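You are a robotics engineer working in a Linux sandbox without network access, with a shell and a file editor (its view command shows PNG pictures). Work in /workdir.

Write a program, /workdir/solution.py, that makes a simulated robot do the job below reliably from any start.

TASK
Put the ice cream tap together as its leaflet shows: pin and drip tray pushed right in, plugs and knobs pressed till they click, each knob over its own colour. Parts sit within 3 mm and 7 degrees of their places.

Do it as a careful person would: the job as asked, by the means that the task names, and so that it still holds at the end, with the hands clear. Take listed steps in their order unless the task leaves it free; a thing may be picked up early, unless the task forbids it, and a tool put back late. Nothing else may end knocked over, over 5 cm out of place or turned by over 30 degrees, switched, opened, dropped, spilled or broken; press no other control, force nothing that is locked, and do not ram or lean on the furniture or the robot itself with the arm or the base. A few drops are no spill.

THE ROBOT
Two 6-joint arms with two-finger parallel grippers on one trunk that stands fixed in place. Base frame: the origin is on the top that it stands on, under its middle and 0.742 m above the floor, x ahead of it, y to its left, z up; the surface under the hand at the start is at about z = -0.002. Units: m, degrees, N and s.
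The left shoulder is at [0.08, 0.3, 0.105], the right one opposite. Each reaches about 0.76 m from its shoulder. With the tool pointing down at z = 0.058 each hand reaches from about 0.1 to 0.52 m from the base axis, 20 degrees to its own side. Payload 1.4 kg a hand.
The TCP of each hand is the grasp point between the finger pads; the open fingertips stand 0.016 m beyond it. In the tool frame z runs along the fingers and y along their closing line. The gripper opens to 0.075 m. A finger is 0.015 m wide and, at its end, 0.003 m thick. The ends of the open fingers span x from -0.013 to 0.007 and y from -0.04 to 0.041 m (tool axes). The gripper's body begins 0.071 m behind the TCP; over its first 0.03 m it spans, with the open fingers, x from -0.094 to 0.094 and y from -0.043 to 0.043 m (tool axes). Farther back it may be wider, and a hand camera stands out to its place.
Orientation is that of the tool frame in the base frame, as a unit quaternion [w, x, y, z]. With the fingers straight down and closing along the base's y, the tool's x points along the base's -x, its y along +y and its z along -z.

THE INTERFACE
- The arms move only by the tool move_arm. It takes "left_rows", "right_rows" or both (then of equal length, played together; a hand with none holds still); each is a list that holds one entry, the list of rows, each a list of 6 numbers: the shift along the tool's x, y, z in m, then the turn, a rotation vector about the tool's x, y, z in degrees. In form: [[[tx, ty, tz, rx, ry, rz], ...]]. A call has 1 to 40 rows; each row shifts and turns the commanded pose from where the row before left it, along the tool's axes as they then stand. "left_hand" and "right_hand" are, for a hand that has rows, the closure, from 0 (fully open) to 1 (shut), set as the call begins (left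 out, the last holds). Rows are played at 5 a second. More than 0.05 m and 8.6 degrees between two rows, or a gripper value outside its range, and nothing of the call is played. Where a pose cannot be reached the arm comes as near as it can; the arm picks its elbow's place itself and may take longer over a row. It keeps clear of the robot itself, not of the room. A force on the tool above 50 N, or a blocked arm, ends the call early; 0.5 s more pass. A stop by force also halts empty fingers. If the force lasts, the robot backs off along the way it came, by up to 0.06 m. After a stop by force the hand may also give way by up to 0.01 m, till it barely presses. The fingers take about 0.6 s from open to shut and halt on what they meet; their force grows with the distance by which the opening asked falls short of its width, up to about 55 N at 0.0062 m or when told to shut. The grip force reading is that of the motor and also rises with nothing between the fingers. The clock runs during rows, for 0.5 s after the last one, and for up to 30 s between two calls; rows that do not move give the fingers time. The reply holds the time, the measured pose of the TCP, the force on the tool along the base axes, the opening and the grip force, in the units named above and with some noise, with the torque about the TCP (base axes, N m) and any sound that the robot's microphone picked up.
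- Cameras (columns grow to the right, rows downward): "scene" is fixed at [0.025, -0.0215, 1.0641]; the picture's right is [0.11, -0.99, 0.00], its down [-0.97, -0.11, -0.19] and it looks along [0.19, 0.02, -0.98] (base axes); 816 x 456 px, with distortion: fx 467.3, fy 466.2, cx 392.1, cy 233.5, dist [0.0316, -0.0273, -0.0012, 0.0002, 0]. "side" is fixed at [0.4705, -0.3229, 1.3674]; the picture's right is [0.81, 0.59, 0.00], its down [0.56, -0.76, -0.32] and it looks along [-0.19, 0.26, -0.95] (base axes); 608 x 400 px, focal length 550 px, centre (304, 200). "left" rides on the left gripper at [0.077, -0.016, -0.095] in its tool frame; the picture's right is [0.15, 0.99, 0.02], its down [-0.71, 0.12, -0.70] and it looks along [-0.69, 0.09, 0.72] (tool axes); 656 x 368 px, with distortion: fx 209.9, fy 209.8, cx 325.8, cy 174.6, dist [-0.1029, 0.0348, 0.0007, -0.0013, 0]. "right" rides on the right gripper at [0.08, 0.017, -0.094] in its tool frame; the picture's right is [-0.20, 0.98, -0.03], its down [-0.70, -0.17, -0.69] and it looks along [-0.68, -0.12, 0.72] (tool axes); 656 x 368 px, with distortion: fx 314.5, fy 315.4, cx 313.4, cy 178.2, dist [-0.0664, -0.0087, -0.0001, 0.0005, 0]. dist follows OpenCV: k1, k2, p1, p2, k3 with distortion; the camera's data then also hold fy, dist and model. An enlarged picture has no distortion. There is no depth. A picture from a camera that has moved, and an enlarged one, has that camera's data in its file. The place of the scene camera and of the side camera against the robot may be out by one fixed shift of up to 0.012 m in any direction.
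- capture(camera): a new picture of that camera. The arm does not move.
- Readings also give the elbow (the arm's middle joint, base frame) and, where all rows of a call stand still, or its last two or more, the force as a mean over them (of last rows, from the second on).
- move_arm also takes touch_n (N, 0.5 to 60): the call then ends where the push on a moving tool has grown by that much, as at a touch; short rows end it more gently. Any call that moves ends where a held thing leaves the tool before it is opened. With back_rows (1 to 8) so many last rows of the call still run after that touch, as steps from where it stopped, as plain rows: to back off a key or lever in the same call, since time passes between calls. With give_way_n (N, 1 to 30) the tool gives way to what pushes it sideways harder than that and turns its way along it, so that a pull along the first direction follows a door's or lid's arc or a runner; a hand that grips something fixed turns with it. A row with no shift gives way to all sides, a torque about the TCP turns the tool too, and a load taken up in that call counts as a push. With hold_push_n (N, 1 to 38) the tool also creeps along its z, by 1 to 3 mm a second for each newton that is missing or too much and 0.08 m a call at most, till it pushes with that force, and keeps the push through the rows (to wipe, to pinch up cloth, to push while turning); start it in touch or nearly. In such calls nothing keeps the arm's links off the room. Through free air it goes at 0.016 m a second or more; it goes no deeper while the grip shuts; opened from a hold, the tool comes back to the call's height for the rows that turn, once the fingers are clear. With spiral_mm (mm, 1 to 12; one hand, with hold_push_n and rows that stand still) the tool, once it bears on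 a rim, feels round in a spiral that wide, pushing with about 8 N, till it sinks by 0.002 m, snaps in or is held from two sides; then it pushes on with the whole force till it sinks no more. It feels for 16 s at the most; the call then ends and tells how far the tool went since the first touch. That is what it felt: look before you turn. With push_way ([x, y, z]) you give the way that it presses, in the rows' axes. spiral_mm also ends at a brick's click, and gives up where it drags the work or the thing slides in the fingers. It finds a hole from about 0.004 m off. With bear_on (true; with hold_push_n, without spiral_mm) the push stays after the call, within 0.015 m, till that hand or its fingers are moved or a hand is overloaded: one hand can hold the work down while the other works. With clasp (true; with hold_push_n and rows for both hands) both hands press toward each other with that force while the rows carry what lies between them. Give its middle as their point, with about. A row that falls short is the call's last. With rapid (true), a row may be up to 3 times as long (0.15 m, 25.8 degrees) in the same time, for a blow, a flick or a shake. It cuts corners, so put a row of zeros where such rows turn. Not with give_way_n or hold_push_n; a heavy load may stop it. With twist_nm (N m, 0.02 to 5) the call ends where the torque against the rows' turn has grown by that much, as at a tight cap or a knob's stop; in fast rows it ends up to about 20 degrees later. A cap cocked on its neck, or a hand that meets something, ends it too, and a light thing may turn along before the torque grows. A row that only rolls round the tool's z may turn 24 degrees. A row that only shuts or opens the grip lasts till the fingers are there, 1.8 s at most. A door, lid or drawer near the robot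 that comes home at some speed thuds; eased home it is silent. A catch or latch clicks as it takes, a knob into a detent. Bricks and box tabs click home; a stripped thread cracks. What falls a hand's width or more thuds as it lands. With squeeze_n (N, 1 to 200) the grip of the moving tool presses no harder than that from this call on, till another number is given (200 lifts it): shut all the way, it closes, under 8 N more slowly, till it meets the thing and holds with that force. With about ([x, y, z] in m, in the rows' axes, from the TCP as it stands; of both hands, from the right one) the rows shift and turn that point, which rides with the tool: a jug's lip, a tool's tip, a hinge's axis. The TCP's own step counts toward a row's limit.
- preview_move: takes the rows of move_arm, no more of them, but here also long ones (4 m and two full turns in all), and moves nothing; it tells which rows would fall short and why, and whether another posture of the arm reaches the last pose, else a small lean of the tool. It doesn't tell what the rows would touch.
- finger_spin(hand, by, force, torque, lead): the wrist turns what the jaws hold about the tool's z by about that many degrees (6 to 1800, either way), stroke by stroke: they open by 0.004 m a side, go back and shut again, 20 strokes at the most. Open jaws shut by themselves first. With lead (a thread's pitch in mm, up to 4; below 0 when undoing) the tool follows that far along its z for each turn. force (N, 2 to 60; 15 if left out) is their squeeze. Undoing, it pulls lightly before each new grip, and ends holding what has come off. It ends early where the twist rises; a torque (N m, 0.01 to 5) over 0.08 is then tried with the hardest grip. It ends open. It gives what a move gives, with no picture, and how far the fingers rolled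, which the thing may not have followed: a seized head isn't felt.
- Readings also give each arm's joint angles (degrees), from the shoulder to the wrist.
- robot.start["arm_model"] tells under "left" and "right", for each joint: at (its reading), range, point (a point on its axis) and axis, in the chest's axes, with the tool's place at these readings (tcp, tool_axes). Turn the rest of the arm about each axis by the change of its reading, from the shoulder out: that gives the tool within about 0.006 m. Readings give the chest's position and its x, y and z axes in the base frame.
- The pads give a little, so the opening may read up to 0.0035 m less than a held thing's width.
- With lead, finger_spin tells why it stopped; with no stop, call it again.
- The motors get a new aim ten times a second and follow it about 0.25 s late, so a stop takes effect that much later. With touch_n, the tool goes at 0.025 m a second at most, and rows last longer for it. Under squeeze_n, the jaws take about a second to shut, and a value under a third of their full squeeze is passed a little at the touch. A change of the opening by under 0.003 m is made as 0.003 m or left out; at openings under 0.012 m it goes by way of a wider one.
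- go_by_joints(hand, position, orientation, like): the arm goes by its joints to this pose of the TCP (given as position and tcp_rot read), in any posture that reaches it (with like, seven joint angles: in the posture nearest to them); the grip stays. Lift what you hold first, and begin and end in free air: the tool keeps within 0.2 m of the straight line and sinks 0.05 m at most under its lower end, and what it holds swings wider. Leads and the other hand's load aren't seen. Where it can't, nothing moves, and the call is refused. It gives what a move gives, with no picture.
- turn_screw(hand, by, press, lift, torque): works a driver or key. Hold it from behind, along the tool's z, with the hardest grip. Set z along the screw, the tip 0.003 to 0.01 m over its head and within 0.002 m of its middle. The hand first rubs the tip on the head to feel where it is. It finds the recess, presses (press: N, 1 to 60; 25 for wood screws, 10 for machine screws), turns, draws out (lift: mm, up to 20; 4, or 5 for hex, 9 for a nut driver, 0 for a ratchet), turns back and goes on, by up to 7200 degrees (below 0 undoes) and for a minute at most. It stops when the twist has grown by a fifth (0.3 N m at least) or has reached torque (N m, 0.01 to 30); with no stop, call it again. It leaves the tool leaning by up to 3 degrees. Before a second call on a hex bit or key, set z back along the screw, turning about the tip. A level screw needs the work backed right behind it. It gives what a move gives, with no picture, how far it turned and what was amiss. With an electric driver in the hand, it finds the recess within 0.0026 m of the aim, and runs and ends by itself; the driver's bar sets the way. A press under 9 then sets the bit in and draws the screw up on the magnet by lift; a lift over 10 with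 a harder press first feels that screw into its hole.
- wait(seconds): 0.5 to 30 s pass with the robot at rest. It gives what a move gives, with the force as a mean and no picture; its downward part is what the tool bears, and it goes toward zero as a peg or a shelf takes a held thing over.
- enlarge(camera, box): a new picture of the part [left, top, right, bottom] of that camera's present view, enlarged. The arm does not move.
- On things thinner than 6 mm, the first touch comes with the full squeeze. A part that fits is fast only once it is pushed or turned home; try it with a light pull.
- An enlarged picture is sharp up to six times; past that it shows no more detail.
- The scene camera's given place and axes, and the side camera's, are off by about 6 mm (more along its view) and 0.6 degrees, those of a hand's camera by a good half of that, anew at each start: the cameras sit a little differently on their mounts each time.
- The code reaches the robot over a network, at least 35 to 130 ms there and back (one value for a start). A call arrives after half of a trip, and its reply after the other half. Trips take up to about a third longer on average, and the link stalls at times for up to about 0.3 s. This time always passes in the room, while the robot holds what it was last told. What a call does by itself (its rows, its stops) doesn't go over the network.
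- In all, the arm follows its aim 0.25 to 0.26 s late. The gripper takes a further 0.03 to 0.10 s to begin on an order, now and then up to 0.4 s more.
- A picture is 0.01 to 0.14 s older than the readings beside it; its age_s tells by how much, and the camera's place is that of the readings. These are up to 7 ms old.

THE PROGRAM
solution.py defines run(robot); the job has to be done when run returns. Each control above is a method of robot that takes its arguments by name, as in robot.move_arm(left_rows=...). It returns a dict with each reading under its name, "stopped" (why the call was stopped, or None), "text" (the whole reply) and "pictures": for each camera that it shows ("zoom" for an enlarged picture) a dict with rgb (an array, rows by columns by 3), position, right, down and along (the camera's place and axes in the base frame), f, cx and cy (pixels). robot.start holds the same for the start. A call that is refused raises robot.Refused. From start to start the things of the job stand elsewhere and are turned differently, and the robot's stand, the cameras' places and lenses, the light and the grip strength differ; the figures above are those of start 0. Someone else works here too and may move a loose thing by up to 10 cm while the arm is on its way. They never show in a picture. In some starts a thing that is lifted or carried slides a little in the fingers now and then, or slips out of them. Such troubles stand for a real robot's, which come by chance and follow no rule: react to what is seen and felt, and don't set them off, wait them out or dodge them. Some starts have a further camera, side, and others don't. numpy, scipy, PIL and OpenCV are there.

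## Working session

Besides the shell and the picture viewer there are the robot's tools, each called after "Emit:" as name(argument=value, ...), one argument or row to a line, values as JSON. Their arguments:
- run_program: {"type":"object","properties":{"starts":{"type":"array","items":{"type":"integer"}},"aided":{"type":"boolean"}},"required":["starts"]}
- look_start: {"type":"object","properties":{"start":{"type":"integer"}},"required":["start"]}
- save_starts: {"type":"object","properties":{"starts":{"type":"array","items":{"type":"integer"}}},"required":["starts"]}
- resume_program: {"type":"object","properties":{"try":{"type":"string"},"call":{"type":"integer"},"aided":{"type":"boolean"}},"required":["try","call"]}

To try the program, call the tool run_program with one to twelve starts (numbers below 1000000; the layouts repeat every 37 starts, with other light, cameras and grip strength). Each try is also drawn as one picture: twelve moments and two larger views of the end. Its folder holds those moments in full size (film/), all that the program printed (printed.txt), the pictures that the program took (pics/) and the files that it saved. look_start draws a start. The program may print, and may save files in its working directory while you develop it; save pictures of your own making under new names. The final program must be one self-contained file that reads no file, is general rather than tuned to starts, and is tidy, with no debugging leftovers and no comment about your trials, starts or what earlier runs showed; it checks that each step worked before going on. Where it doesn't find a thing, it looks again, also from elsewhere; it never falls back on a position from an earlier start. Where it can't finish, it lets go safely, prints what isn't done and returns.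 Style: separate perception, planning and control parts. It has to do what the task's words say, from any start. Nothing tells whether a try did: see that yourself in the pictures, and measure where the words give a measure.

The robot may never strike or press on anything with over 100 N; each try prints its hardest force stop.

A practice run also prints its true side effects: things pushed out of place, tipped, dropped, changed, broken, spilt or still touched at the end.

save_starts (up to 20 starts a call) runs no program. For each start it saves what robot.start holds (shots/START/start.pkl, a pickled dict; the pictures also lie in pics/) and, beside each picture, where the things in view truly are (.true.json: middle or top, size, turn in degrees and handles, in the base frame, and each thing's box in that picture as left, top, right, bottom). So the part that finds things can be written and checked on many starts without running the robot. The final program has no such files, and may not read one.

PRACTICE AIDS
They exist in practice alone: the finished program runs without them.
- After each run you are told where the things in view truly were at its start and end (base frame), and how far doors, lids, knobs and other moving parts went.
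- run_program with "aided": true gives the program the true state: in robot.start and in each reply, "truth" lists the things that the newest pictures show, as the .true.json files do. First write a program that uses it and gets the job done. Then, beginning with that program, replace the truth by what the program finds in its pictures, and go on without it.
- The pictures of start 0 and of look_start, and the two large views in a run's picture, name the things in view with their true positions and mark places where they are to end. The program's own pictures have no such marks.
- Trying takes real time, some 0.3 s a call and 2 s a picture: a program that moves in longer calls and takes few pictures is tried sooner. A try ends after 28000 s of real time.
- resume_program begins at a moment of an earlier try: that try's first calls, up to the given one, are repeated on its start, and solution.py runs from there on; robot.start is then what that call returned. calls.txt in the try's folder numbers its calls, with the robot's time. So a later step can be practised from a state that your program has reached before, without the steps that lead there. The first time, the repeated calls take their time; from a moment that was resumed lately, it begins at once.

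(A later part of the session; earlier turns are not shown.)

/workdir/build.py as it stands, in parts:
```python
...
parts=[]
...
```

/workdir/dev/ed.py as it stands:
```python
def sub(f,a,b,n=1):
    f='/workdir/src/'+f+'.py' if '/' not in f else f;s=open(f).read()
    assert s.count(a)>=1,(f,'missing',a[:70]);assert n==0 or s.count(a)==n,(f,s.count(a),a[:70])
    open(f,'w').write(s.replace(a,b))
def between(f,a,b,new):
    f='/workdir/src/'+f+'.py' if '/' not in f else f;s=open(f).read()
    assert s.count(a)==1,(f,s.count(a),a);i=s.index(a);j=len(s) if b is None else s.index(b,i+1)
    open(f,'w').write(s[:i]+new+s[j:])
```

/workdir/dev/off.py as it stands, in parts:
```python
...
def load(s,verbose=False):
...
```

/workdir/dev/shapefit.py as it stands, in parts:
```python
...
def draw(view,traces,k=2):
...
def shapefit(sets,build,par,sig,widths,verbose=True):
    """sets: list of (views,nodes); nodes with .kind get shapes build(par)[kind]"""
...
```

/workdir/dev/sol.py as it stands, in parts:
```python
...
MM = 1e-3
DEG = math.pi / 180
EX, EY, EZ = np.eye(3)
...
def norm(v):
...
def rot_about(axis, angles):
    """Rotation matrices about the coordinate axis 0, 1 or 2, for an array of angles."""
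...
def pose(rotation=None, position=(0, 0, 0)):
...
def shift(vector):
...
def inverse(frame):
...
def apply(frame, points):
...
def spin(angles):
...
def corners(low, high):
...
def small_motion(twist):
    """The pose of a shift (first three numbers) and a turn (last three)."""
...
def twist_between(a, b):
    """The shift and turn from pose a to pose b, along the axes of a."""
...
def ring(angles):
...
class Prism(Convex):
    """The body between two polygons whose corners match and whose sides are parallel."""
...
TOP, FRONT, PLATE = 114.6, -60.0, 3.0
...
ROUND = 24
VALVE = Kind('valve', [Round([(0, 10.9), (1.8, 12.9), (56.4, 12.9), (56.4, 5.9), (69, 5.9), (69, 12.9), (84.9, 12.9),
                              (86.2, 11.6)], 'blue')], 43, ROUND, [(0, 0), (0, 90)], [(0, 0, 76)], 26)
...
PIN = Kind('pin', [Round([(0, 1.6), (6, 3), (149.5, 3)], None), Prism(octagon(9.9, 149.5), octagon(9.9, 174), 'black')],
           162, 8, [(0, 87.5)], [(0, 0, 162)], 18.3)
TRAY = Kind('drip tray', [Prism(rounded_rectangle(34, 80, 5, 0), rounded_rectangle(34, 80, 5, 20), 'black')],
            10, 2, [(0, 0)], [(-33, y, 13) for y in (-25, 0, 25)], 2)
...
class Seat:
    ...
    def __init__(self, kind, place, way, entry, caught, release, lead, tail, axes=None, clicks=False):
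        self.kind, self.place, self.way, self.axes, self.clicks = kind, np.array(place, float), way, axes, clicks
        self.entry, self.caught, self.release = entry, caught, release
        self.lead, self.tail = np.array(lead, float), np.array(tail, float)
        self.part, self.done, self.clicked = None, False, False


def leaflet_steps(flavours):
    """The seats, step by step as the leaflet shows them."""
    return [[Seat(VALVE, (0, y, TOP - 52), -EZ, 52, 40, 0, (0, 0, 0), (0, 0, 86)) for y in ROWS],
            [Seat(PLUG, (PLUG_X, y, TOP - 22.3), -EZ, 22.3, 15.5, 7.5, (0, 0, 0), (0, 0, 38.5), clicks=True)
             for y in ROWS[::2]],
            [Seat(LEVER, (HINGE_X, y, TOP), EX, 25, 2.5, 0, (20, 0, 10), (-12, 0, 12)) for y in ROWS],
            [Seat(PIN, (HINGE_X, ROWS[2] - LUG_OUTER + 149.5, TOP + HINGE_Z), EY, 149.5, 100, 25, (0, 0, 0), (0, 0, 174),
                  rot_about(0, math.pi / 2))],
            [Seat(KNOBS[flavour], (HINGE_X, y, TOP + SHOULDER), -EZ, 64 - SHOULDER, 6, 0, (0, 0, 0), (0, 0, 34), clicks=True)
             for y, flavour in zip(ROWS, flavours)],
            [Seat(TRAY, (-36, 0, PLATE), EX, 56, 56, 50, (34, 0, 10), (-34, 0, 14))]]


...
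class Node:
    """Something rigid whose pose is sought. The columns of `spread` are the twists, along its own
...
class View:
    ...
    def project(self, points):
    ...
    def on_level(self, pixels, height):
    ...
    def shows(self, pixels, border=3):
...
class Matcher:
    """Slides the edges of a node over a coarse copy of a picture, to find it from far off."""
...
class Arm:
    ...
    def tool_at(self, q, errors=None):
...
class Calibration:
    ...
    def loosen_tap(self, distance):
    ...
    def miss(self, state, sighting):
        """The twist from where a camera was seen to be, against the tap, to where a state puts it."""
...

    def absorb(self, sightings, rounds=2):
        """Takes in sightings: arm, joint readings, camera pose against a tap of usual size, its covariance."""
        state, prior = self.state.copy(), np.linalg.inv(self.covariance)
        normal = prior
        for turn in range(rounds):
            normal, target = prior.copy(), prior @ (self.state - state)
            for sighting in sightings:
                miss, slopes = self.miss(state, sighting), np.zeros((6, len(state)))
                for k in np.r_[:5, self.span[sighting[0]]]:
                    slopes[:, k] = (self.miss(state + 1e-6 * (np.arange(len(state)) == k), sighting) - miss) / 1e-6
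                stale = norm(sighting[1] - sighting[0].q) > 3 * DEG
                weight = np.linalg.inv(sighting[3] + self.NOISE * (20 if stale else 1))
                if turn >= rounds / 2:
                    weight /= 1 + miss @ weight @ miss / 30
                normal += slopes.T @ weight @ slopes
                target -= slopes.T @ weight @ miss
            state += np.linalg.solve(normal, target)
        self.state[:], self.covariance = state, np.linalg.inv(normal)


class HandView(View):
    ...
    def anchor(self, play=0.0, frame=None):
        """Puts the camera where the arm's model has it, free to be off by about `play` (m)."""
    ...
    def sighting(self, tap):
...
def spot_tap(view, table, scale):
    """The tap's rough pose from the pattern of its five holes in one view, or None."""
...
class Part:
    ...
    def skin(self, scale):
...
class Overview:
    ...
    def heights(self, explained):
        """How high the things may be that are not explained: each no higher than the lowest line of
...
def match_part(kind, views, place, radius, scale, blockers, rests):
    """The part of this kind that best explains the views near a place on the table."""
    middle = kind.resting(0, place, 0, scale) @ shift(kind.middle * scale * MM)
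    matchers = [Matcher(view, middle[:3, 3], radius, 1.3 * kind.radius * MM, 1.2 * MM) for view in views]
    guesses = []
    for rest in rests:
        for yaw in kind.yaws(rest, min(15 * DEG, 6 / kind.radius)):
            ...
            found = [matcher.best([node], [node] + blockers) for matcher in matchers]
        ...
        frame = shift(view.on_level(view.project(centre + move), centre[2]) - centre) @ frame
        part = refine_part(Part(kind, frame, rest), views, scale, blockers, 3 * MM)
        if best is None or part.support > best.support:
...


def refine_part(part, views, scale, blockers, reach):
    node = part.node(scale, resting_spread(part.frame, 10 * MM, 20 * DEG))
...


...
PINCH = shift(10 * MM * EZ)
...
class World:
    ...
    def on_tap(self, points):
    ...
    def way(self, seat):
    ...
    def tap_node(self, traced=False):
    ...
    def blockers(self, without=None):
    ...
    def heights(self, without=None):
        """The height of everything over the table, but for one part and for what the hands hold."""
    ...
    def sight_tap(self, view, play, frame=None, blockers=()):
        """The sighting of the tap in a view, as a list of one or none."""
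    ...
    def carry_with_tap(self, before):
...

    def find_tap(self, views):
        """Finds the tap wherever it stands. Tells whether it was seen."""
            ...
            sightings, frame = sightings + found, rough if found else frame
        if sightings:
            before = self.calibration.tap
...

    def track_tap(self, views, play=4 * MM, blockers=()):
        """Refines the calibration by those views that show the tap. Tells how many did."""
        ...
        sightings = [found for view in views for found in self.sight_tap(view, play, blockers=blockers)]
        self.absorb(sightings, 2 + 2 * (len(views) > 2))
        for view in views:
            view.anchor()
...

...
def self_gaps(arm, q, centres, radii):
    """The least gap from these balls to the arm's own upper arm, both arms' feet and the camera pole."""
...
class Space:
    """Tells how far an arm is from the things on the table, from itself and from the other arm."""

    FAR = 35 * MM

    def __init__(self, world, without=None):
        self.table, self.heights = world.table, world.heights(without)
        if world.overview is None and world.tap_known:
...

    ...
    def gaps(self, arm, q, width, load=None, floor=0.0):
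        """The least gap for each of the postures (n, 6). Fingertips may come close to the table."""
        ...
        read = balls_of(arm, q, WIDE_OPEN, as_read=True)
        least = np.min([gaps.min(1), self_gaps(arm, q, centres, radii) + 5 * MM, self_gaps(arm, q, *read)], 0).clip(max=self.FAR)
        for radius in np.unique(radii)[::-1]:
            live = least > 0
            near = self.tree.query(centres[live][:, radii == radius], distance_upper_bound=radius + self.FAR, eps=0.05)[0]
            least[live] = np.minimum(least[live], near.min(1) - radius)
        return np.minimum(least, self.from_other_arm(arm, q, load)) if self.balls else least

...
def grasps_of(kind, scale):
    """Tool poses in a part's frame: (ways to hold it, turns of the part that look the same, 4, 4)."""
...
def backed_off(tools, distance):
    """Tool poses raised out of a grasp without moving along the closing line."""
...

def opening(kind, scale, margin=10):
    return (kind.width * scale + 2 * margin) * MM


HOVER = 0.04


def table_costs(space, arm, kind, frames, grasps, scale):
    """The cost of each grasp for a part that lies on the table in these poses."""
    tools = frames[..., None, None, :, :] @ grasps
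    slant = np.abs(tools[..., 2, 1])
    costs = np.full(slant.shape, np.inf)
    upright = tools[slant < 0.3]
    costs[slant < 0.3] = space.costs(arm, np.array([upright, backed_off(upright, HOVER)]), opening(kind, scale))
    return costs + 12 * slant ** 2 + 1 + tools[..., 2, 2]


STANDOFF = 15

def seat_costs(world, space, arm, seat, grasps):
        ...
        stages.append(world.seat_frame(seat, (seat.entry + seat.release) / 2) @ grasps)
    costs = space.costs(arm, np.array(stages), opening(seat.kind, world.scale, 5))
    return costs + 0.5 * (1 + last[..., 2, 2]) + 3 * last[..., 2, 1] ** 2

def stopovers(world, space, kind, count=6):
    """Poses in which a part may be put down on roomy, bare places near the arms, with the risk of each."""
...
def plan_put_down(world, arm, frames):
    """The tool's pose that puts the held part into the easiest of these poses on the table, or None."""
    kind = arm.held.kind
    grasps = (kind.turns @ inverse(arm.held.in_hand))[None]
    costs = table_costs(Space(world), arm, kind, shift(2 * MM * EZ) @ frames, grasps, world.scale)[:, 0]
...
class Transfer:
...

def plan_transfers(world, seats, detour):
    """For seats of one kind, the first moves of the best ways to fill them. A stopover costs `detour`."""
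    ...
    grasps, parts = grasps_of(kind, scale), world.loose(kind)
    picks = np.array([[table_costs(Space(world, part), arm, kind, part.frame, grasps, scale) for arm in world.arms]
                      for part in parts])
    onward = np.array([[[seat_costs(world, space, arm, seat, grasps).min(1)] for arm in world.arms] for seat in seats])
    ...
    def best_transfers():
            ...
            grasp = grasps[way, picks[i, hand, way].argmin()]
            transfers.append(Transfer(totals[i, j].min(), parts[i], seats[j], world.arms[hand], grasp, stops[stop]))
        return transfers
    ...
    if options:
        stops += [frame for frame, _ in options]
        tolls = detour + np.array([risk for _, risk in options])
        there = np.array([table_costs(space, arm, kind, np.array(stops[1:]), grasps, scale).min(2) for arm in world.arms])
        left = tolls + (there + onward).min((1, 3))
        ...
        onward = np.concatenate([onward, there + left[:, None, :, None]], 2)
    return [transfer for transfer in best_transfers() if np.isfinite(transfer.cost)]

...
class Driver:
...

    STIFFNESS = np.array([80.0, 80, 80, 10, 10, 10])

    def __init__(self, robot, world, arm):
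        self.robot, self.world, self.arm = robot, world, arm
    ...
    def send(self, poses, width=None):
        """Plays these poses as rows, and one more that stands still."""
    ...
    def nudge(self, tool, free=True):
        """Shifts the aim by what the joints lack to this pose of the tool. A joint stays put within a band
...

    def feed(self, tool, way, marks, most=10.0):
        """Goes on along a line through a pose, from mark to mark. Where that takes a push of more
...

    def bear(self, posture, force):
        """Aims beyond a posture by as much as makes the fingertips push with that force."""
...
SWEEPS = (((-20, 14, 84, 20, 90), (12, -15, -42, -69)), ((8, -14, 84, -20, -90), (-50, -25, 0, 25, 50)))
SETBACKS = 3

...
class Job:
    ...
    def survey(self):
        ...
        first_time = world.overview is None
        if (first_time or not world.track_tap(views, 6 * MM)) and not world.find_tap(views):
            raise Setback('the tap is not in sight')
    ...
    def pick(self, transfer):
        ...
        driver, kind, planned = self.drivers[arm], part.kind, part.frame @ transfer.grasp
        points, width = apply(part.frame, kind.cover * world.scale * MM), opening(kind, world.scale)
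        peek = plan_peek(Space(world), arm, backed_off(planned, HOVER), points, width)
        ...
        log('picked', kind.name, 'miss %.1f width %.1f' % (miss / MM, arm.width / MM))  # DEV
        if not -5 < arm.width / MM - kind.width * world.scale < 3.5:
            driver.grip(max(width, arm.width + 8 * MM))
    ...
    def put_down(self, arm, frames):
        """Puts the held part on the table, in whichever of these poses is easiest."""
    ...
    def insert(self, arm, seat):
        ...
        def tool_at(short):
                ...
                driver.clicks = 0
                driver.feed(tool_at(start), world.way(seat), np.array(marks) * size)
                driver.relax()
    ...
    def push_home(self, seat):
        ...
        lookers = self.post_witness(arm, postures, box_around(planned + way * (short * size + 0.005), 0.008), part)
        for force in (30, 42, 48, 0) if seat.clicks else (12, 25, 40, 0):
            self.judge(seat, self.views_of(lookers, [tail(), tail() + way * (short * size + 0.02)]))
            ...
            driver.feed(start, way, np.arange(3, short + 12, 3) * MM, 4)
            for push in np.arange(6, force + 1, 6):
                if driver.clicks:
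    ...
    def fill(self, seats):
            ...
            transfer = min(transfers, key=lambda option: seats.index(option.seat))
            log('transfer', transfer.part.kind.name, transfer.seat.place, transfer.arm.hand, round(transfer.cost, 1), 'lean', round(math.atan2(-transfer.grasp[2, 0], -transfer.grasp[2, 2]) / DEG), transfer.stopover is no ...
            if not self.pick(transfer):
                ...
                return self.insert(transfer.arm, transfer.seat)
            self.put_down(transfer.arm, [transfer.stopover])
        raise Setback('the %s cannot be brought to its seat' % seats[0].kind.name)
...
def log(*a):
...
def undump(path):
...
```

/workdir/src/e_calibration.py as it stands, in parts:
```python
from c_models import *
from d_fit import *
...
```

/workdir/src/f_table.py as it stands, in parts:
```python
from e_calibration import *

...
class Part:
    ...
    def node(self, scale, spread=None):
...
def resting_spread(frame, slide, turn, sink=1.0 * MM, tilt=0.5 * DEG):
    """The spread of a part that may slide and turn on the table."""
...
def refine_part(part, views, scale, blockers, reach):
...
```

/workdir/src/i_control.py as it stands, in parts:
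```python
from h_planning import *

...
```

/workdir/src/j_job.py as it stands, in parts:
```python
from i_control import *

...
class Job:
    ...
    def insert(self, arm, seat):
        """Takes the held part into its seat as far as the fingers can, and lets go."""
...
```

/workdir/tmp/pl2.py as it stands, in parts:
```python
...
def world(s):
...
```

View /workdir/tmp/m.png

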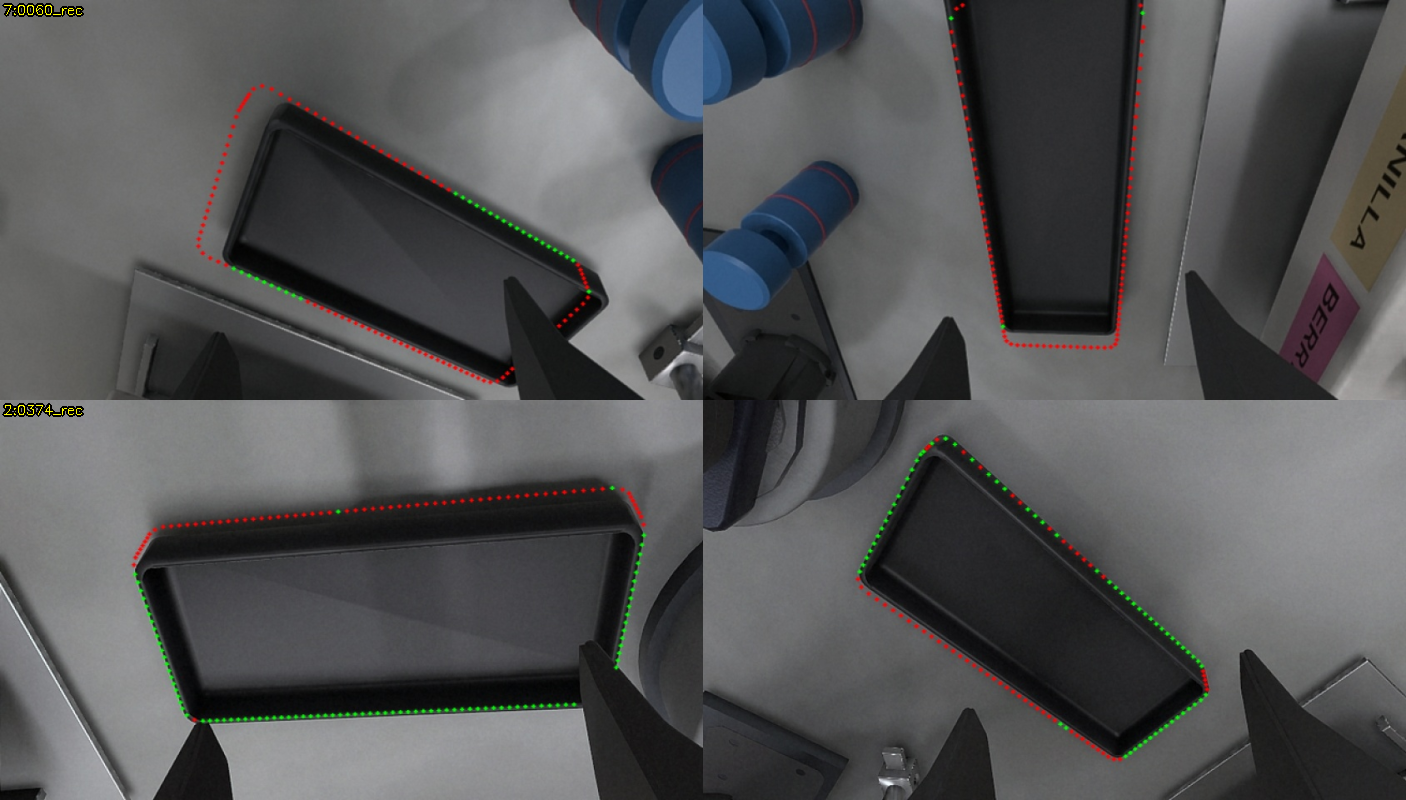

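```bash
cd /workdir && cat > tmp/v.py <<'E'
import sys;sys.path.insert(0,'/workdir/dev')
from sf import *
sol.log=lambda *a:None
sets=[]
for f in ['015_start7/dbg/0060','015_start2/dbg/0374','015_start7/dbg/0453']+[x[5:-14] for x in glob.glob('runs/013*/dbg/0060_recognise.pkl')]:
    w,a,k=undump(f'runs/{f}_recognise.pkl')
    if a[0] is not TRAY: continue
    views,part=a[1],a[4];bl=w.blockers(part)
    p=refine_part(part,views,w.scale,bl,20*MM);print(f,p.support,w.scale)
    for v in views: v.anchor(1*MM)
    n=p.node(w.scale,resting_spread(p.frame,.01,.2));n.kind='P';sets.append((views,[n,w.tap_node(True)]+bl[1:]))
def build(p):
    R=rounded_rectangle;x,y,r,c=p['x'],p['y'],p['r'],p['c']
    return {'P':[Prism(R(x-c,y-c,r-c,0),R(x,y,r,p['h']),'black'),Prism(R(x,y,r,p['h']),R(x,y,r,p['H']),'black',(False,True))]}
par=dict(x=34,y=80,r=5,c=2,h=2,H=20)
par,tr=shapefit(sets,build,par,{k:1. for k in par},[1.2*MM,1*MM,.7*MM,.5*MM,.3*MM,.3*MM,.25*MM])
ims=[cv2.resize(draw(v,tr,1),(750,425)) for vs,n in sets[:2] for v in vs]
cv2.imwrite('/workdir/tmp/m.png',np.vstack([np.hstack(ims[i:i+2]) for i in (0,2)]))
E
python3 tmp/v.py; grep -ho '"drip tray"[^}]*' shots/{2,7}/pics/000_scene.true.json | head; python3 -c "
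import json
for s in (2,7):print([t for t in json.load(open(f'shots/{s}/pics/000_scene.true.json'))['things'] if t['name']=='drip tray'])"
```

```text
015_start7/dbg/0060 0.34789076888241793 1.0799587232305128
015_start2/dbg/0374 0.5555857815264331 0.9934146981309977
015_start7/dbg/0453 0.6605945603454094 1.0768282004555632
013_start7/dbg/0060 0.6557651781409214 1.080273524114505
x=34.01, y=80.05, r=5.02, c=2.00, h=2.96, H=19.96
sd x=0.12, y=0.18, r=0.38, c=1.00, h=0.61, H=0.53 | fit 0.738846873491584
"drip tray", "centre": [0.146, -0.024, 0.001], "size": [0.159, 0.068, 0.02], "yaw": 177.0, "tilt": 0, "foot_top_z": [-0.009, 0.011], "box": [350, 270, 451, 329]
"drip tray", "centre": [0.253, -0.128, 0.008], "size": [0.173, 0.073, 0.022], "yaw": -80.0, "tilt": 0, "foot_top_z": [-0.003, 0.019], "box": [325, 257, 412, 348]
[{'name': 'drip tray', 'centre': [0.146, -0.024, 0.001], 'size': [0.159, 0.068, 0.02], 'yaw': 177.0, 'tilt': 0, 'foot_top_z': [-0.009, 0.011], 'box': [350, 270, 451, 329]}]
[{'name': 'drip tray', 'centre': [0.253, -0.128, 0.008], 'size': [0.173, 0.073, 0.022], 'yaw': -80.0, 'tilt': 0, 'foot_top_z': [-0.003, 0.019], 'box': [325, 257, 412, 348]}]
```

View /workdir/tmp/m.png

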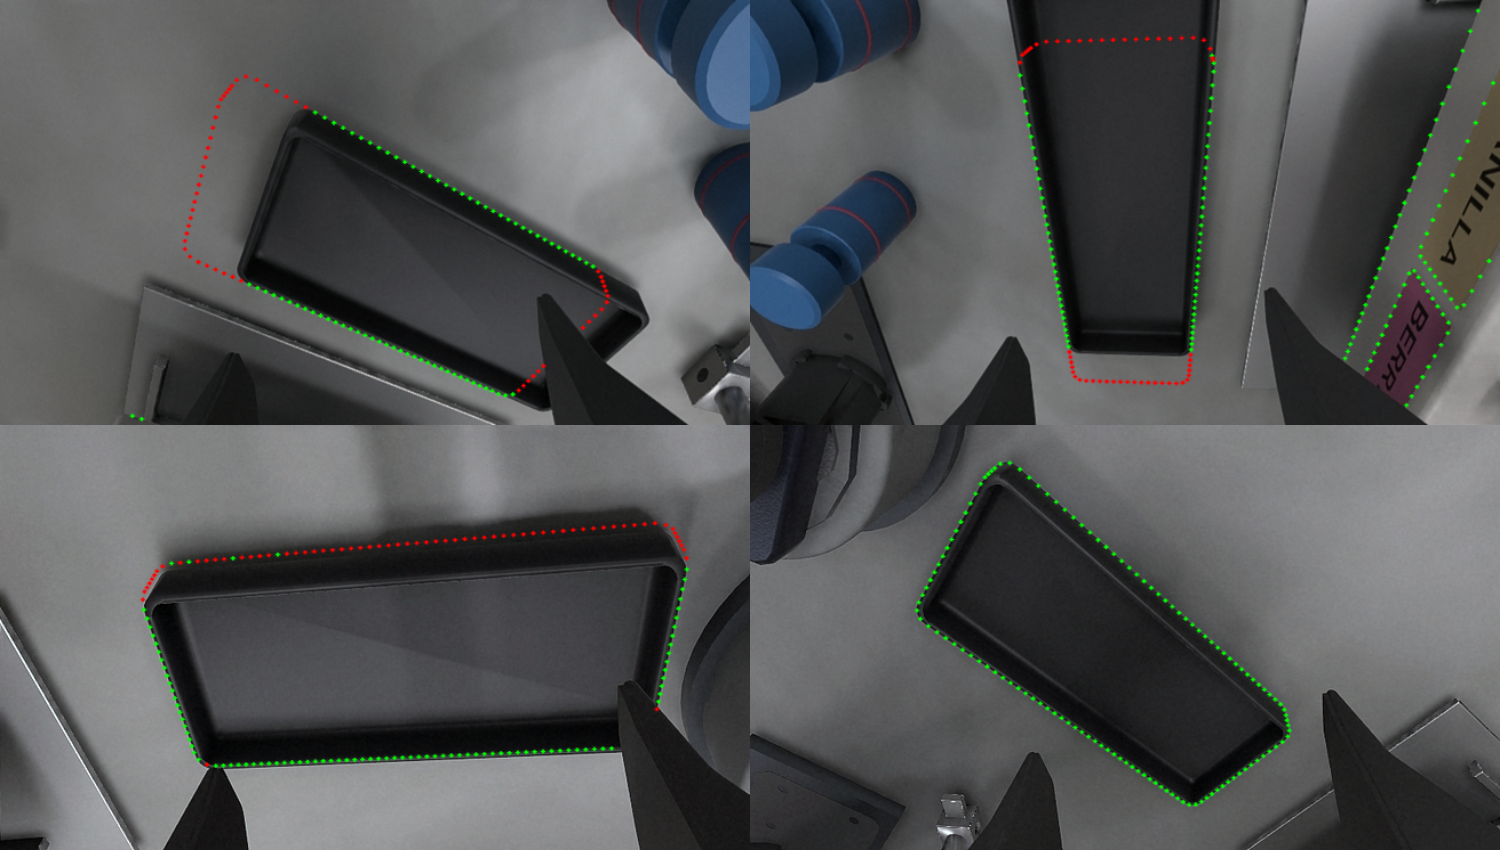

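```bash
cd /workdir && cat > tmp/e.py <<'E'
import sys;sys.path.insert(0,'dev')
from ed import *
sub('f_table','''    matchers = [Matcher(view, middle[:3, 3], radius, 1.3''','''    radius, reach = (radius + 0.025, 10 * MM) if kind is TRAY else (radius, 3 * MM)
    matchers = [Matcher(view, middle[:3, 3], radius, 1.3''')
sub('f_table',"views, scale, blockers, 3 * MM)","views, scale, blockers, reach)")
# stir
between('i_control',"    def feed(self","    def bear(",'''    def feed(self, tool, way, marks, most=10.0, sideways=None):
        """Goes on along a line through a pose, from mark to mark. Where the tool sticks, it feels about along
        the two directions `sideways`, if given. Where going on takes a push of more than `most`, or the tool
        stays far behind, it stops. Tells how far the tool got."""
        force, lag, reached, sway = self.arm.force, (self.aim - self.arm.read)[:3, 3], 0.0, 0.0
        for before, mark in zip([0.0] + list(marks), marks):
            if mark < min(reached, marks[-1]):
                continue
            was, goal = reached, min(mark, reached + max(1.5 * (mark - before), 3 * MM))
            self.nudge(shift(way * goal) @ tool, False)
            stuck = (self.arm.tool - tool)[:3, 3] @ way < min(goal - 2 * MM, was + 1.3 * MM)
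            sway = min(max(sway + 3 * MM, 5 * MM), 11 * MM) * stuck
            if stuck and sideways is not None:
                self.send([shift(sway * offset @ sideways) @ self.aim for offset in self.SWIRL])
            reached = (self.arm.tool - tool)[:3, 3] @ way
            push, behind = (force - self.arm.force) @ way, ((self.aim - self.arm.read)[:3, 3] - lag) @ way
            log('  feed %.1f reached %.1f push %.1f behind %.1f' % (mark / MM, reached / MM, push / 1, behind / MM), 'STIR' * bool(stuck and sideways is not None), (twist_between(shift(way * reached) @ tool, self.arm.tool) / [MM, MM, MM, DEG, DEG, DEG]).round(1))  # DEV
            if push > most or behind > 0.018:
                break
        return reached

''')
sub('i_control',"    STIFFNESS = np.array([80.0, 80, 80, 10, 10, 10])\n","    STIFFNESS = np.array([80.0, 80, 80, 10, 10, 10])\n    SWIRL = np.vstack([(0.3, 0), (0.65, 0), ring(np.arange(19) * math.pi / 9)[:, :2], (0.5, 0), (0, 0)])\n")
sub('j_job',"driver.feed(tool_at(start), world.way(seat), np.array(marks) * size)","driver.feed(tool_at(start), world.way(seat), np.array(marks) * size,\n                            sideways=seat.sideways @ world.calibration.tap[:3, :3].T)")
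sub('c_models',"        self.part, self.done, self.clicked","        across = EX if way[1] else EY\n        self.sideways = np.array([across, np.cross(way, across) * (kind.fold > 2)])\n        self.part, self.done, self.clicked")
sub('c_models',"EY, 149.5, 100, 25,","EY, 149.5, 13, 0,")
sub('c_models',"[(0, 0, 162)], 18.3)","[(0, 0, 162), (0, 0, 166)], 18.3)")
sub('j_job',"(12, 25, 40, 0)","(12, 25, 40, 0) if way[2] else (6, 9, 9, 0)")
sub('j_job',"np.arange(6, force + 1, 6)","np.linspace(0, force, math.ceil(force / 6) + 1)[1:]")
# rescue
sub('h_planning',"    def __init__(self, world, without=None):\n        self.table, self.heights = world.table, world.heights(without)","    def __init__(self, world, without=None, leeway=0.0):\n        self.table, self.heights, self.leeway = world.table, world.heights(without), leeway")
sub('h_planning','from itself and from the other arm."""','from itself and from the other arm.\n    The gaps err on the safe side; `leeway` takes so much of that back."""')
sub('h_planning',"        least = np.min([gaps.min(1), self_gaps(arm, q, centres, radii) + 5 * MM, self_gaps(arm, q, *read)], 0).clip(max=self.FAR)\n","        own = np.minimum(self_gaps(arm, q, centres, radii) + 5 * MM, self_gaps(arm, q, *read)) + self.leeway\n        least = np.minimum(gaps.min(1), own).clip(max=self.FAR)\n")
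sub('h_planning',"near.min(1) - radius)","near.min(1) - radius + min(self.leeway, radius / 2))")
between('h_planning',"def opening(","STANDOFF = 15",'''HOVER = 0.04


def table_costs(space, arm, tools, width):
    """The cost of gripping something on the table in each of these poses, coming with the fingers that wide."""
    slant = np.abs(tools[..., 2, 1])
    costs = np.full(slant.shape, np.inf)
    upright = tools[slant < 0.3]
    costs[slant < 0.3] = space.costs(arm, np.array([upright, backed_off(upright, HOVER)]), width)
    return costs + 12 * slant ** 2 + 1 + tools[..., 2, 2]


''')
sub('h_planning',"opening(seat.kind, world.scale, 5))","(seat.kind.width * world.scale + 10) * MM)")
between('h_planning',"    kind = arm.held.kind\n    grasps = (kind.turns","def plan_transfers",'''    tools = frames[:, None] @ arm.held.kind.turns @ inverse(arm.held.in_hand)
    for lift in (2 * MM, 5 * MM, 10 * MM):
        costs = table_costs(Space(world), arm, shift(lift * EZ) @ tools, arm.width + 2 * ROOMY)
        if np.isfinite(costs.min()):
            return shift((lift - 2 * MM) * EZ) @ tools.reshape(-1, 4, 4)[costs.argmin()]
    return None


class Transfer:
    """One pick and where it leads: to a seat, or first to one of some poses on the table to be grasped afresh.
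    The part is `width` wide in the grasp, and the fingers come with `margin` to spare on each side."""

    def __init__(self, cost, part, seat, arm, grasp, stopover, width, margin=ROOMY):
        self.cost, self.part, self.seat, self.arm, self.grasp, self.stopover = cost, part, seat, arm, grasp, stopover
        self.width, self.margin = width, margin


def plan_rescue(world, part, seat):
    """The first move for a part that lies too tightly for a useful grasp: any grasp that gets it to a roomy place."""
    kind, size = part.kind, world.scale * MM
    families = [(grasps_of(kind, world.scale).reshape(-1, 4, 4), kind.width * size)]
    length = np.ptp(kind.skin[:, 2]) * size
    if abs(part.frame[2, 2]) < 0.5 and kind.fold == ROUND:
        families.append((shift(-EZ * size * (40 if kind is VALVE else 4)) @ families[0][0], kind.width * size))
        if length < 0.05:
            axes = rot_about(2, np.arange(0, 360, 10) * DEG)[:, None] @ rot_about(0, np.array([-90, 90]) * DEG)
            families.append((pose(axes.reshape(-1, 3, 3), EZ * length / 2) @ inverse(PINCH), length))
    frames = [frame for frame, risk in stopovers(world, Space(world), kind) if not risk]
    for leeway in (0, 4 * MM, 8 * MM, 12 * MM):
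        space, options = Space(world, part, leeway), []
        for (grasps, width), arm, lift, margin in itertools.product(families, world.arms, (0, 3 * MM), (5 * MM, ROOMY)):
            tools = shift(lift * EZ) @ part.frame @ grasps
            costs = table_costs(space, arm, tools, width + 2 * margin) + (lift > 0) + (margin < ROOMY)
            options.append(Transfer(costs.min(), part, seat, arm, inverse(part.frame) @ tools[costs.argmin()], frames, width, margin))
        best = min(options, key=lambda option: option.cost)
        if np.isfinite(best.cost):
            return [best]
    return []


''')
sub('h_planning',"HOVER = 0.04","HOVER, ROOMY = 0.04, 10 * MM")
sub('h_planning','''    picks = np.array([[table_costs(Space(world, part), arm, kind, part.frame, grasps, scale) for arm in world.arms]
''','''    width = kind.width * scale * MM
    picks = np.array([[table_costs(Space(world, part), arm, part.frame @ grasps, width + 2 * ROOMY) for arm in world.arms]
''')
sub('h_planning',"world.arms[hand], grasp, stops[stop]))","world.arms[hand], grasp, stops[stop], width))")
sub('h_planning',"        stops += [frame for frame, _ in options]\n","        stops += [[frame] for frame, _ in options]\n        tools = np.array(stops[1:])[:, None] @ grasps\n")
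sub('h_planning',"table_costs(space, arm, kind, np.array(stops[1:]), grasps, scale)","table_costs(space, arm, tools, width + 2 * ROOMY)")
sub('h_planning',"    return [transfer for transfer in best_transfers() if np.isfinite(transfer.cost)]","    return [transfer for transfer in best_transfers() if np.isfinite(transfer.cost)] or plan_rescue(world, parts[0], seats[0])")
sub('j_job',"opening(kind, world.scale)","transfer.width + 2 * transfer.margin")
sub('j_job',"if not -5 < arm.width / MM - kind.width * world.scale < 3.5:","if not -5 * MM < arm.width - transfer.width < 3.5 * MM:")
sub('j_job',"self.put_down(transfer.arm, [transfer.stopover])","self.put_down(transfer.arm, transfer.stopover)")
sub('j_job',"transfer.stopover is not None and transfer.stopover[:3, 3])","transfer.stopover and (len(transfer.stopover), transfer.stopover[0][:3, 3], transfer.width, transfer.margin))")
# tap re-find
between('g_world',"    def find_tap(self, views):","        if sightings:",'''    def match_tap(self, view):
        """The tap's rough pose from its edges in one view, sought around where it stood. It may be None."""
        tap, best = self.calibration.tap, (0.3, None)
        for x, y in itertools.product((-0.07, 0, 0.07), repeat=2):
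            middle = self.on_tap((0, 0, TOP - 10)) + [x, y, 0]
            if not view.shows(view.project(middle), 20):
                continue
            matcher = Matcher(view, middle, 0.05, 0.16, 3 * MM)
            for turn in np.arange(-35, 36, 7) * DEG:
                node = Node(shift([x, y, 0]) @ tap @ spin(turn), shapes=self.shapes, scale=self.scale)
                score, move = matcher.best([node], [node])
                if score > best[0]:
                    best = score, shift(view.on_level(view.project(middle + move), middle[2]) - middle) @ node.frame
        return best[1]

    def find_tap(self, views):
        """Finds the tap wherever it stands. Tells whether it was seen."""
        sightings, frame = [], None
        for view in views:
            view.anchor()
            rough = frame if len(sightings) > 1 else self.match_tap(view) if self.overview else None
            rough = spot_tap(view, self.table, self.scale) if self.overview is None else rough
            found = [] if rough is None else self.sight_tap(view, 20 * MM, rough)
            sightings, frame = sightings + found, rough if found else frame
''')
sub('g_world','''        self.absorb(sightings, 2 + 2 * (len(views) > 2))
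''','''        if self.overview and sightings and min(map(self.calibration.slip, sightings)) > 2.5 * MM:
            self.calibration.loosen_tap(0.01)
        self.absorb(sightings, 2 + 2 * (len(views) > 2))
''')
sub('e_calibration',"    def absorb(self, sightings, rounds=2):",'''    def slip(self, sighting):
        """How far a sighting puts a corner of the tap from where it is thought to be."""
        seen, top = sighting[2], corners((FRONT, -90, TOP), (-FRONT, 90, TOP)) * MM
        change = seen @ small_motion(self.miss(self.state, sighting)) @ inverse(seen)
        return np.linalg.norm((apply(change, top) - top)[:, :2], axis=1).max()

    def absorb(self, sightings, rounds=2):''')
sub('j_job',"if (first_time or not world.track_tap(views, 6 * MM)) and","if (first_time or world.track_tap(views, 6 * MM) < 3) and")
sub('j_job',"SETBACKS = 3","SETBACKS = 2")
E
python3 tmp/e.py; python3 build.py; cat > tmp/p.py <<'E'
import sys;sys.path.insert(0,'/workdir/dev')
from sol import *
import sol
for f in ('2/dbg/0321','7/dbg/0332','9/dbg/0275'):
    job=undump(f'runs/015_start{f}_ck.pkl');w=job.world;t0=time.time()
    t=plan_transfers(w,[s for s in job.steps[1] if not s.part],2.5)[0];print(t.cost,t.arm.hand,t.width,t.margin,time.time()-t0)
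for f in ('0/dbg/0682','5/dbg/0579'):
    job=undump(f'runs/015_start{f}_ck.pkl');w=job.world;t0=time.time()
    t=plan_transfers(w,leaflet_steps(w.flavours)[3],2.5)[0];print(t.cost,t.arm.hand,t.grasp[:3],t.stopover,time.time()-t0)
sol.log=lambda *a:None
for d in ((.06,-.05,.2),(-.03,.09,-.4)):
    w,views=undump('runs/015_start2/dbg/0671_survey.pkl');s=w.calibration.state;s0=s[:5].copy();b=w.calibration.tap;s[[0,1,3]]+=d;w.carry_with_tap(b);t0=time.time()
    print(w.track_tap(views[:18],.006),w.find_tap(views[:18]),w.track_tap(views[18:],.006),(s[:5]-s0)*1000,time.time()-t0)
E
python3 tmp/p.py
```

```text
2637 lines
4.160303292835024 right 0.021460588214300184 0.005 1.599271297454834
2.4466924603135993 left 0.04145850446134109 0.01 1.4385573863983154
2.7217924091614534 left 0.038636610819927385 0.01 1.6704561710357666
5.701545643349316 right [[ 0.342 -0.     0.94  -0.009]
 [-0.    -1.    -0.     0.   ]
 [ 0.94   0.    -0.342  0.166]] None 0.4428675174713135
0.8932330256544875 right [[ 0.    -0.     1.    -0.01 ]
 [ 0.    -1.    -0.     0.   ]
 [ 1.    -0.    -0.     0.158]] [array([[ 0.041, -0.309,  0.95 ,  0.009],
       [ 0.013,  0.951,  0.309, -0.118],
       [-0.999,  0.   ,  0.044, -0.002],
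       [ 0.   ,  0.   ,  0.   ,  1.   ]]), array([[ 0.   , -1.   ,  0.   ,  0.155],
       [ 0.044,  0.   ,  0.999, -0.224],
       [-0.999,  0.   ,  0.044, -0.002],
       [ 0.   ,  0.   ,  0.   ,  1.   ]]), array([[-0.026, -0.809, -0.587,  0.245],
       [ 0.035, -0.588,  0.808, -0.194],
       [-0.999,  0.   ,  0.044, -0.002],
       [ 0.   ,  0.   ,  0.   ,  1.   ]]), array([[-0.026,  0.809, -0.587,  0.245],
       [-0.035, -0.588, -0.808,  0.054],
       [-0.999,  0.   ,  0.044, -0.002],
       [ 0.   ,  0.   ,  0.   ,  1.   ]]), array([[-0.   ,  1.   , -0.   ,  0.155],
       [-0.044, -0.   , -0.999,  0.084],
       [-0.999,  0.   ,  0.044, -0.002],
       [ 0.   ,  0.   ,  0.   ,  1.   ]]), array([[ 0.026,  0.809,  0.587,  0.065],
       [-0.035,  0.588, -0.808,  0.054],
       [-0.999,  0.   ,  0.044, -0.002],
       [ 0.   ,  0.   ,  0.   ,  1.   ]]), array([[ 0.026, -0.809,  0.587,  0.072],
       [ 0.035,  0.588,  0.808, -0.107],
       [-0.999,  0.   ,  0.044, -0.002],
       [ 0.   ,  0.   ,  0.   ,  1.   ]]), array([[ 0.   , -1.   ,  0.   ,  0.162],
       [ 0.044,  0.   ,  0.999, -0.136],
       [-0.999,  0.   ,  0.044, -0.002],
       [ 0.   ,  0.   ,  0.   ,  1.   ]]), array([[-0.026,  0.809, -0.587,  0.253],
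       [-0.035, -0.588, -0.808,  0.142],
       [-0.999,  0.   ,  0.044, -0.002],
       [ 0.   ,  0.   ,  0.   ,  1.   ]]), array([[-0.   ,  1.   , -0.   ,  0.163],
       [-0.044, -0.   , -0.999,  0.171],
       [-0.999,  0.   ,  0.044, -0.002],
       [ 0.   ,  0.   ,  0.   ,  1.   ]]), array([[ 0.026,  0.809,  0.587,  0.072],
       [-0.035,  0.588, -0.808,  0.142],
       [-0.999,  0.   ,  0.044, -0.002],
       [ 0.   ,  0.   ,  0.   ,  1.   ]]), array([[ 0.041,  0.309,  0.95 ,  0.016],
       [-0.013,  0.951, -0.309,  0.065],
       [-0.999,  0.   ,  0.044, -0.002],
       [ 0.   ,  0.   ,  0.   ,  1.   ]]), array([[ 0.   , -1.   ,  0.   ,  0.125],
       [ 0.044,  0.   ,  0.999, -0.051],
       [-0.999,  0.   ,  0.044, -0.002],
       [ 0.   ,  0.   ,  0.   ,  1.   ]]), array([[-0.026, -0.809, -0.587,  0.215],
       [ 0.035, -0.588,  0.808, -0.022],
       [-0.999,  0.   ,  0.044, -0.002],
       [ 0.   ,  0.   ,  0.   ,  1.   ]]), array([[-0.041, -0.309, -0.95 ,  0.271],
       [ 0.013, -0.951,  0.309,  0.055],
       [-0.999,  0.   ,  0.044, -0.002],
       [ 0.   ,  0.   ,  0.   ,  1.   ]]), array([[-0.041,  0.309, -0.95 ,  0.271],
       [-0.013, -0.951, -0.309,  0.15 ],
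       [-0.999,  0.   ,  0.044, -0.002],
       [ 0.   ,  0.   ,  0.   ,  1.   ]]), array([[-0.026,  0.809, -0.587,  0.215],
       [-0.035, -0.588, -0.808,  0.227],
       [-0.999,  0.   ,  0.044, -0.002],
       [ 0.   ,  0.   ,  0.   ,  1.   ]]), array([[ 0.041,  0.309,  0.95 , -0.021],
       [-0.013,  0.951, -0.309,  0.15 ],
       [-0.999,  0.   ,  0.044, -0.002],
       [ 0.   ,  0.   ,  0.   ,  1.   ]]), array([[ 0.   , -1.   ,  0.   ,  0.18 ],
       [ 0.044,  0.   ,  0.999, -0.291],
       [-0.999,  0.   ,  0.044, -0.002],
       [ 0.   ,  0.   ,  0.   ,  1.   ]]), array([[-0.026, -0.809, -0.587,  0.27 ],
       [ 0.035, -0.588,  0.808, -0.262],
       [-0.999,  0.   ,  0.044, -0.002],
       [ 0.   ,  0.   ,  0.   ,  1.   ]]), array([[-0.   ,  1.   , -0.   ,  0.18 ],
       [-0.044, -0.   , -0.999,  0.016],
       [-0.999,  0.   ,  0.044, -0.002],
       [ 0.   ,  0.   ,  0.   ,  1.   ]]), array([[ 0.026,  0.809,  0.587,  0.09 ],
       [-0.035,  0.588, -0.808, -0.013],
       [-0.999,  0.   ,  0.044, -0.002],
       [ 0.   ,  0.   ,  0.   ,  1.   ]]), array([[ 0.041,  0.309,  0.95 ,  0.034],
       [-0.013,  0.951, -0.309, -0.09 ],
       [-0.999,  0.   ,  0.044, -0.002],
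       [ 0.   ,  0.   ,  0.   ,  1.   ]]), array([[ 0.041, -0.309,  0.95 , -0.046],
       [ 0.013,  0.951,  0.309, -0.163],
       [-0.999,  0.   ,  0.044, -0.002],
       [ 0.   ,  0.   ,  0.   ,  1.   ]]), array([[ 0.026, -0.809,  0.587,  0.01 ],
       [ 0.035,  0.588,  0.808, -0.239],
       [-0.999,  0.   ,  0.044, -0.002],
       [ 0.   ,  0.   ,  0.   ,  1.   ]]), array([[ 0.   , -1.   ,  0.   ,  0.1  ],
       [ 0.044,  0.   ,  0.999, -0.269],
       [-0.999,  0.   ,  0.044, -0.002],
       [ 0.   ,  0.   ,  0.   ,  1.   ]]), array([[-0.026, -0.809, -0.587,  0.19 ],
       [ 0.035, -0.588,  0.808, -0.239],
       [-0.999,  0.   ,  0.044, -0.002],
       [ 0.   ,  0.   ,  0.   ,  1.   ]]), array([[-0.041, -0.309, -0.95 ,  0.246],
       [ 0.013, -0.951,  0.309, -0.163],
       [-0.999,  0.   ,  0.044, -0.002],
       [ 0.   ,  0.   ,  0.   ,  1.   ]]), array([[-0.026,  0.809, -0.587,  0.19 ],
       [-0.035, -0.588, -0.808,  0.009],
       [-0.999,  0.   ,  0.044, -0.002],
       [ 0.   ,  0.   ,  0.   ,  1.   ]]), array([[-0.   ,  1.   , -0.   ,  0.1  ],
       [-0.044, -0.   , -0.999,  0.039],
       [-0.999,  0.   ,  0.044, -0.002],
       [ 0.   ,  0.   ,  0.   ,  1.   ]]), array([[-0.041, -0.309, -0.95 ,  0.369],
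       [ 0.013, -0.951,  0.309, -0.293],
       [-0.999,  0.   ,  0.044, -0.002],
       [ 0.   ,  0.   ,  0.   ,  1.   ]]), array([[-0.041,  0.309, -0.95 ,  0.369],
       [-0.013, -0.951, -0.309, -0.197],
       [-0.999,  0.   ,  0.044, -0.002],
       [ 0.   ,  0.   ,  0.   ,  1.   ]]), array([[-0.   ,  1.   , -0.   ,  0.223],
       [-0.044, -0.   , -0.999, -0.091],
       [-0.999,  0.   ,  0.044, -0.002],
       [ 0.   ,  0.   ,  0.   ,  1.   ]]), array([[ 0.026,  0.809,  0.587,  0.132],
       [-0.035,  0.588, -0.808, -0.121],
       [-0.999,  0.   ,  0.044, -0.002],
       [ 0.   ,  0.   ,  0.   ,  1.   ]])] 0.8197760581970215
0 True 2 [ 0.397  0.156  0.213 -2.512 -0.197] 3.94001841545105
0 True 2 [ 0.456  0.14   0.186 -2.306 -0.283] 3.9607961177825928
```

```bash
cd /workdir && ls && wc -l src/*.py dev/*.py && cat build.py
```

```text
build.py
dev
pics
runs
shots
solution.py
src
start0
tmp
   212 src/a_geometry.py
   178 src/b_shapes.py
   128 src/c_models.py
   278 src/d_fit.py
   220 src/e_calibration.py
   263 src/f_table.py
   263 src/g_world.py
   390 src/h_planning.py
   160 src/i_control.py
   415 src/j_job.py
    44 dev/basic.py
     8 dev/ed.py
   128 dev/harness.py
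    12 dev/m.py
    13 dev/mont.py
    44 dev/off.py
    17 dev/sf.py
    64 dev/shapefit.py
  2636 dev/sol.py
     5 dev/sv.py
    20 dev/tri.py
     6 dev/vis.py
  5504 total
"""python3 build.py [final] [key=value ...]"""
import sys,glob,re,ast
final='final' in sys.argv
opts={a.split('=')[0]:(int(a.split('=')[1]) if a.split('=')[1].isdigit() else a.split('=')[1]) for a in sys.argv[1:] if '=' in a}
parts=[]
for f in sorted(glob.glob('/workdir/src/*.py')):
    L=[l for l in open(f).read().split('\n') if not re.match(r'from [a-z]_\w+ import \*',l) and not (final and l.endswith('# DEV'))]
    parts.append('\n'.join(L).strip('\n'))
s='\n\n\n'.join(parts)+'\n'
if not final:
    s="import os\nos.environ['OMP_NUM_THREADS']=os.environ['OPENBLAS_NUM_THREADS']='1'\n"+s+open('/workdir/dev/harness.py').read().replace('__OPTS__',repr(opts))
    open('/workdir/dev/sol.py','w').write(s)
ast.parse(s)
if 'lib' not in sys.argv: open('/workdir/solution.py','w').write(s)
print(len(s.split('\n')),'lines')
```

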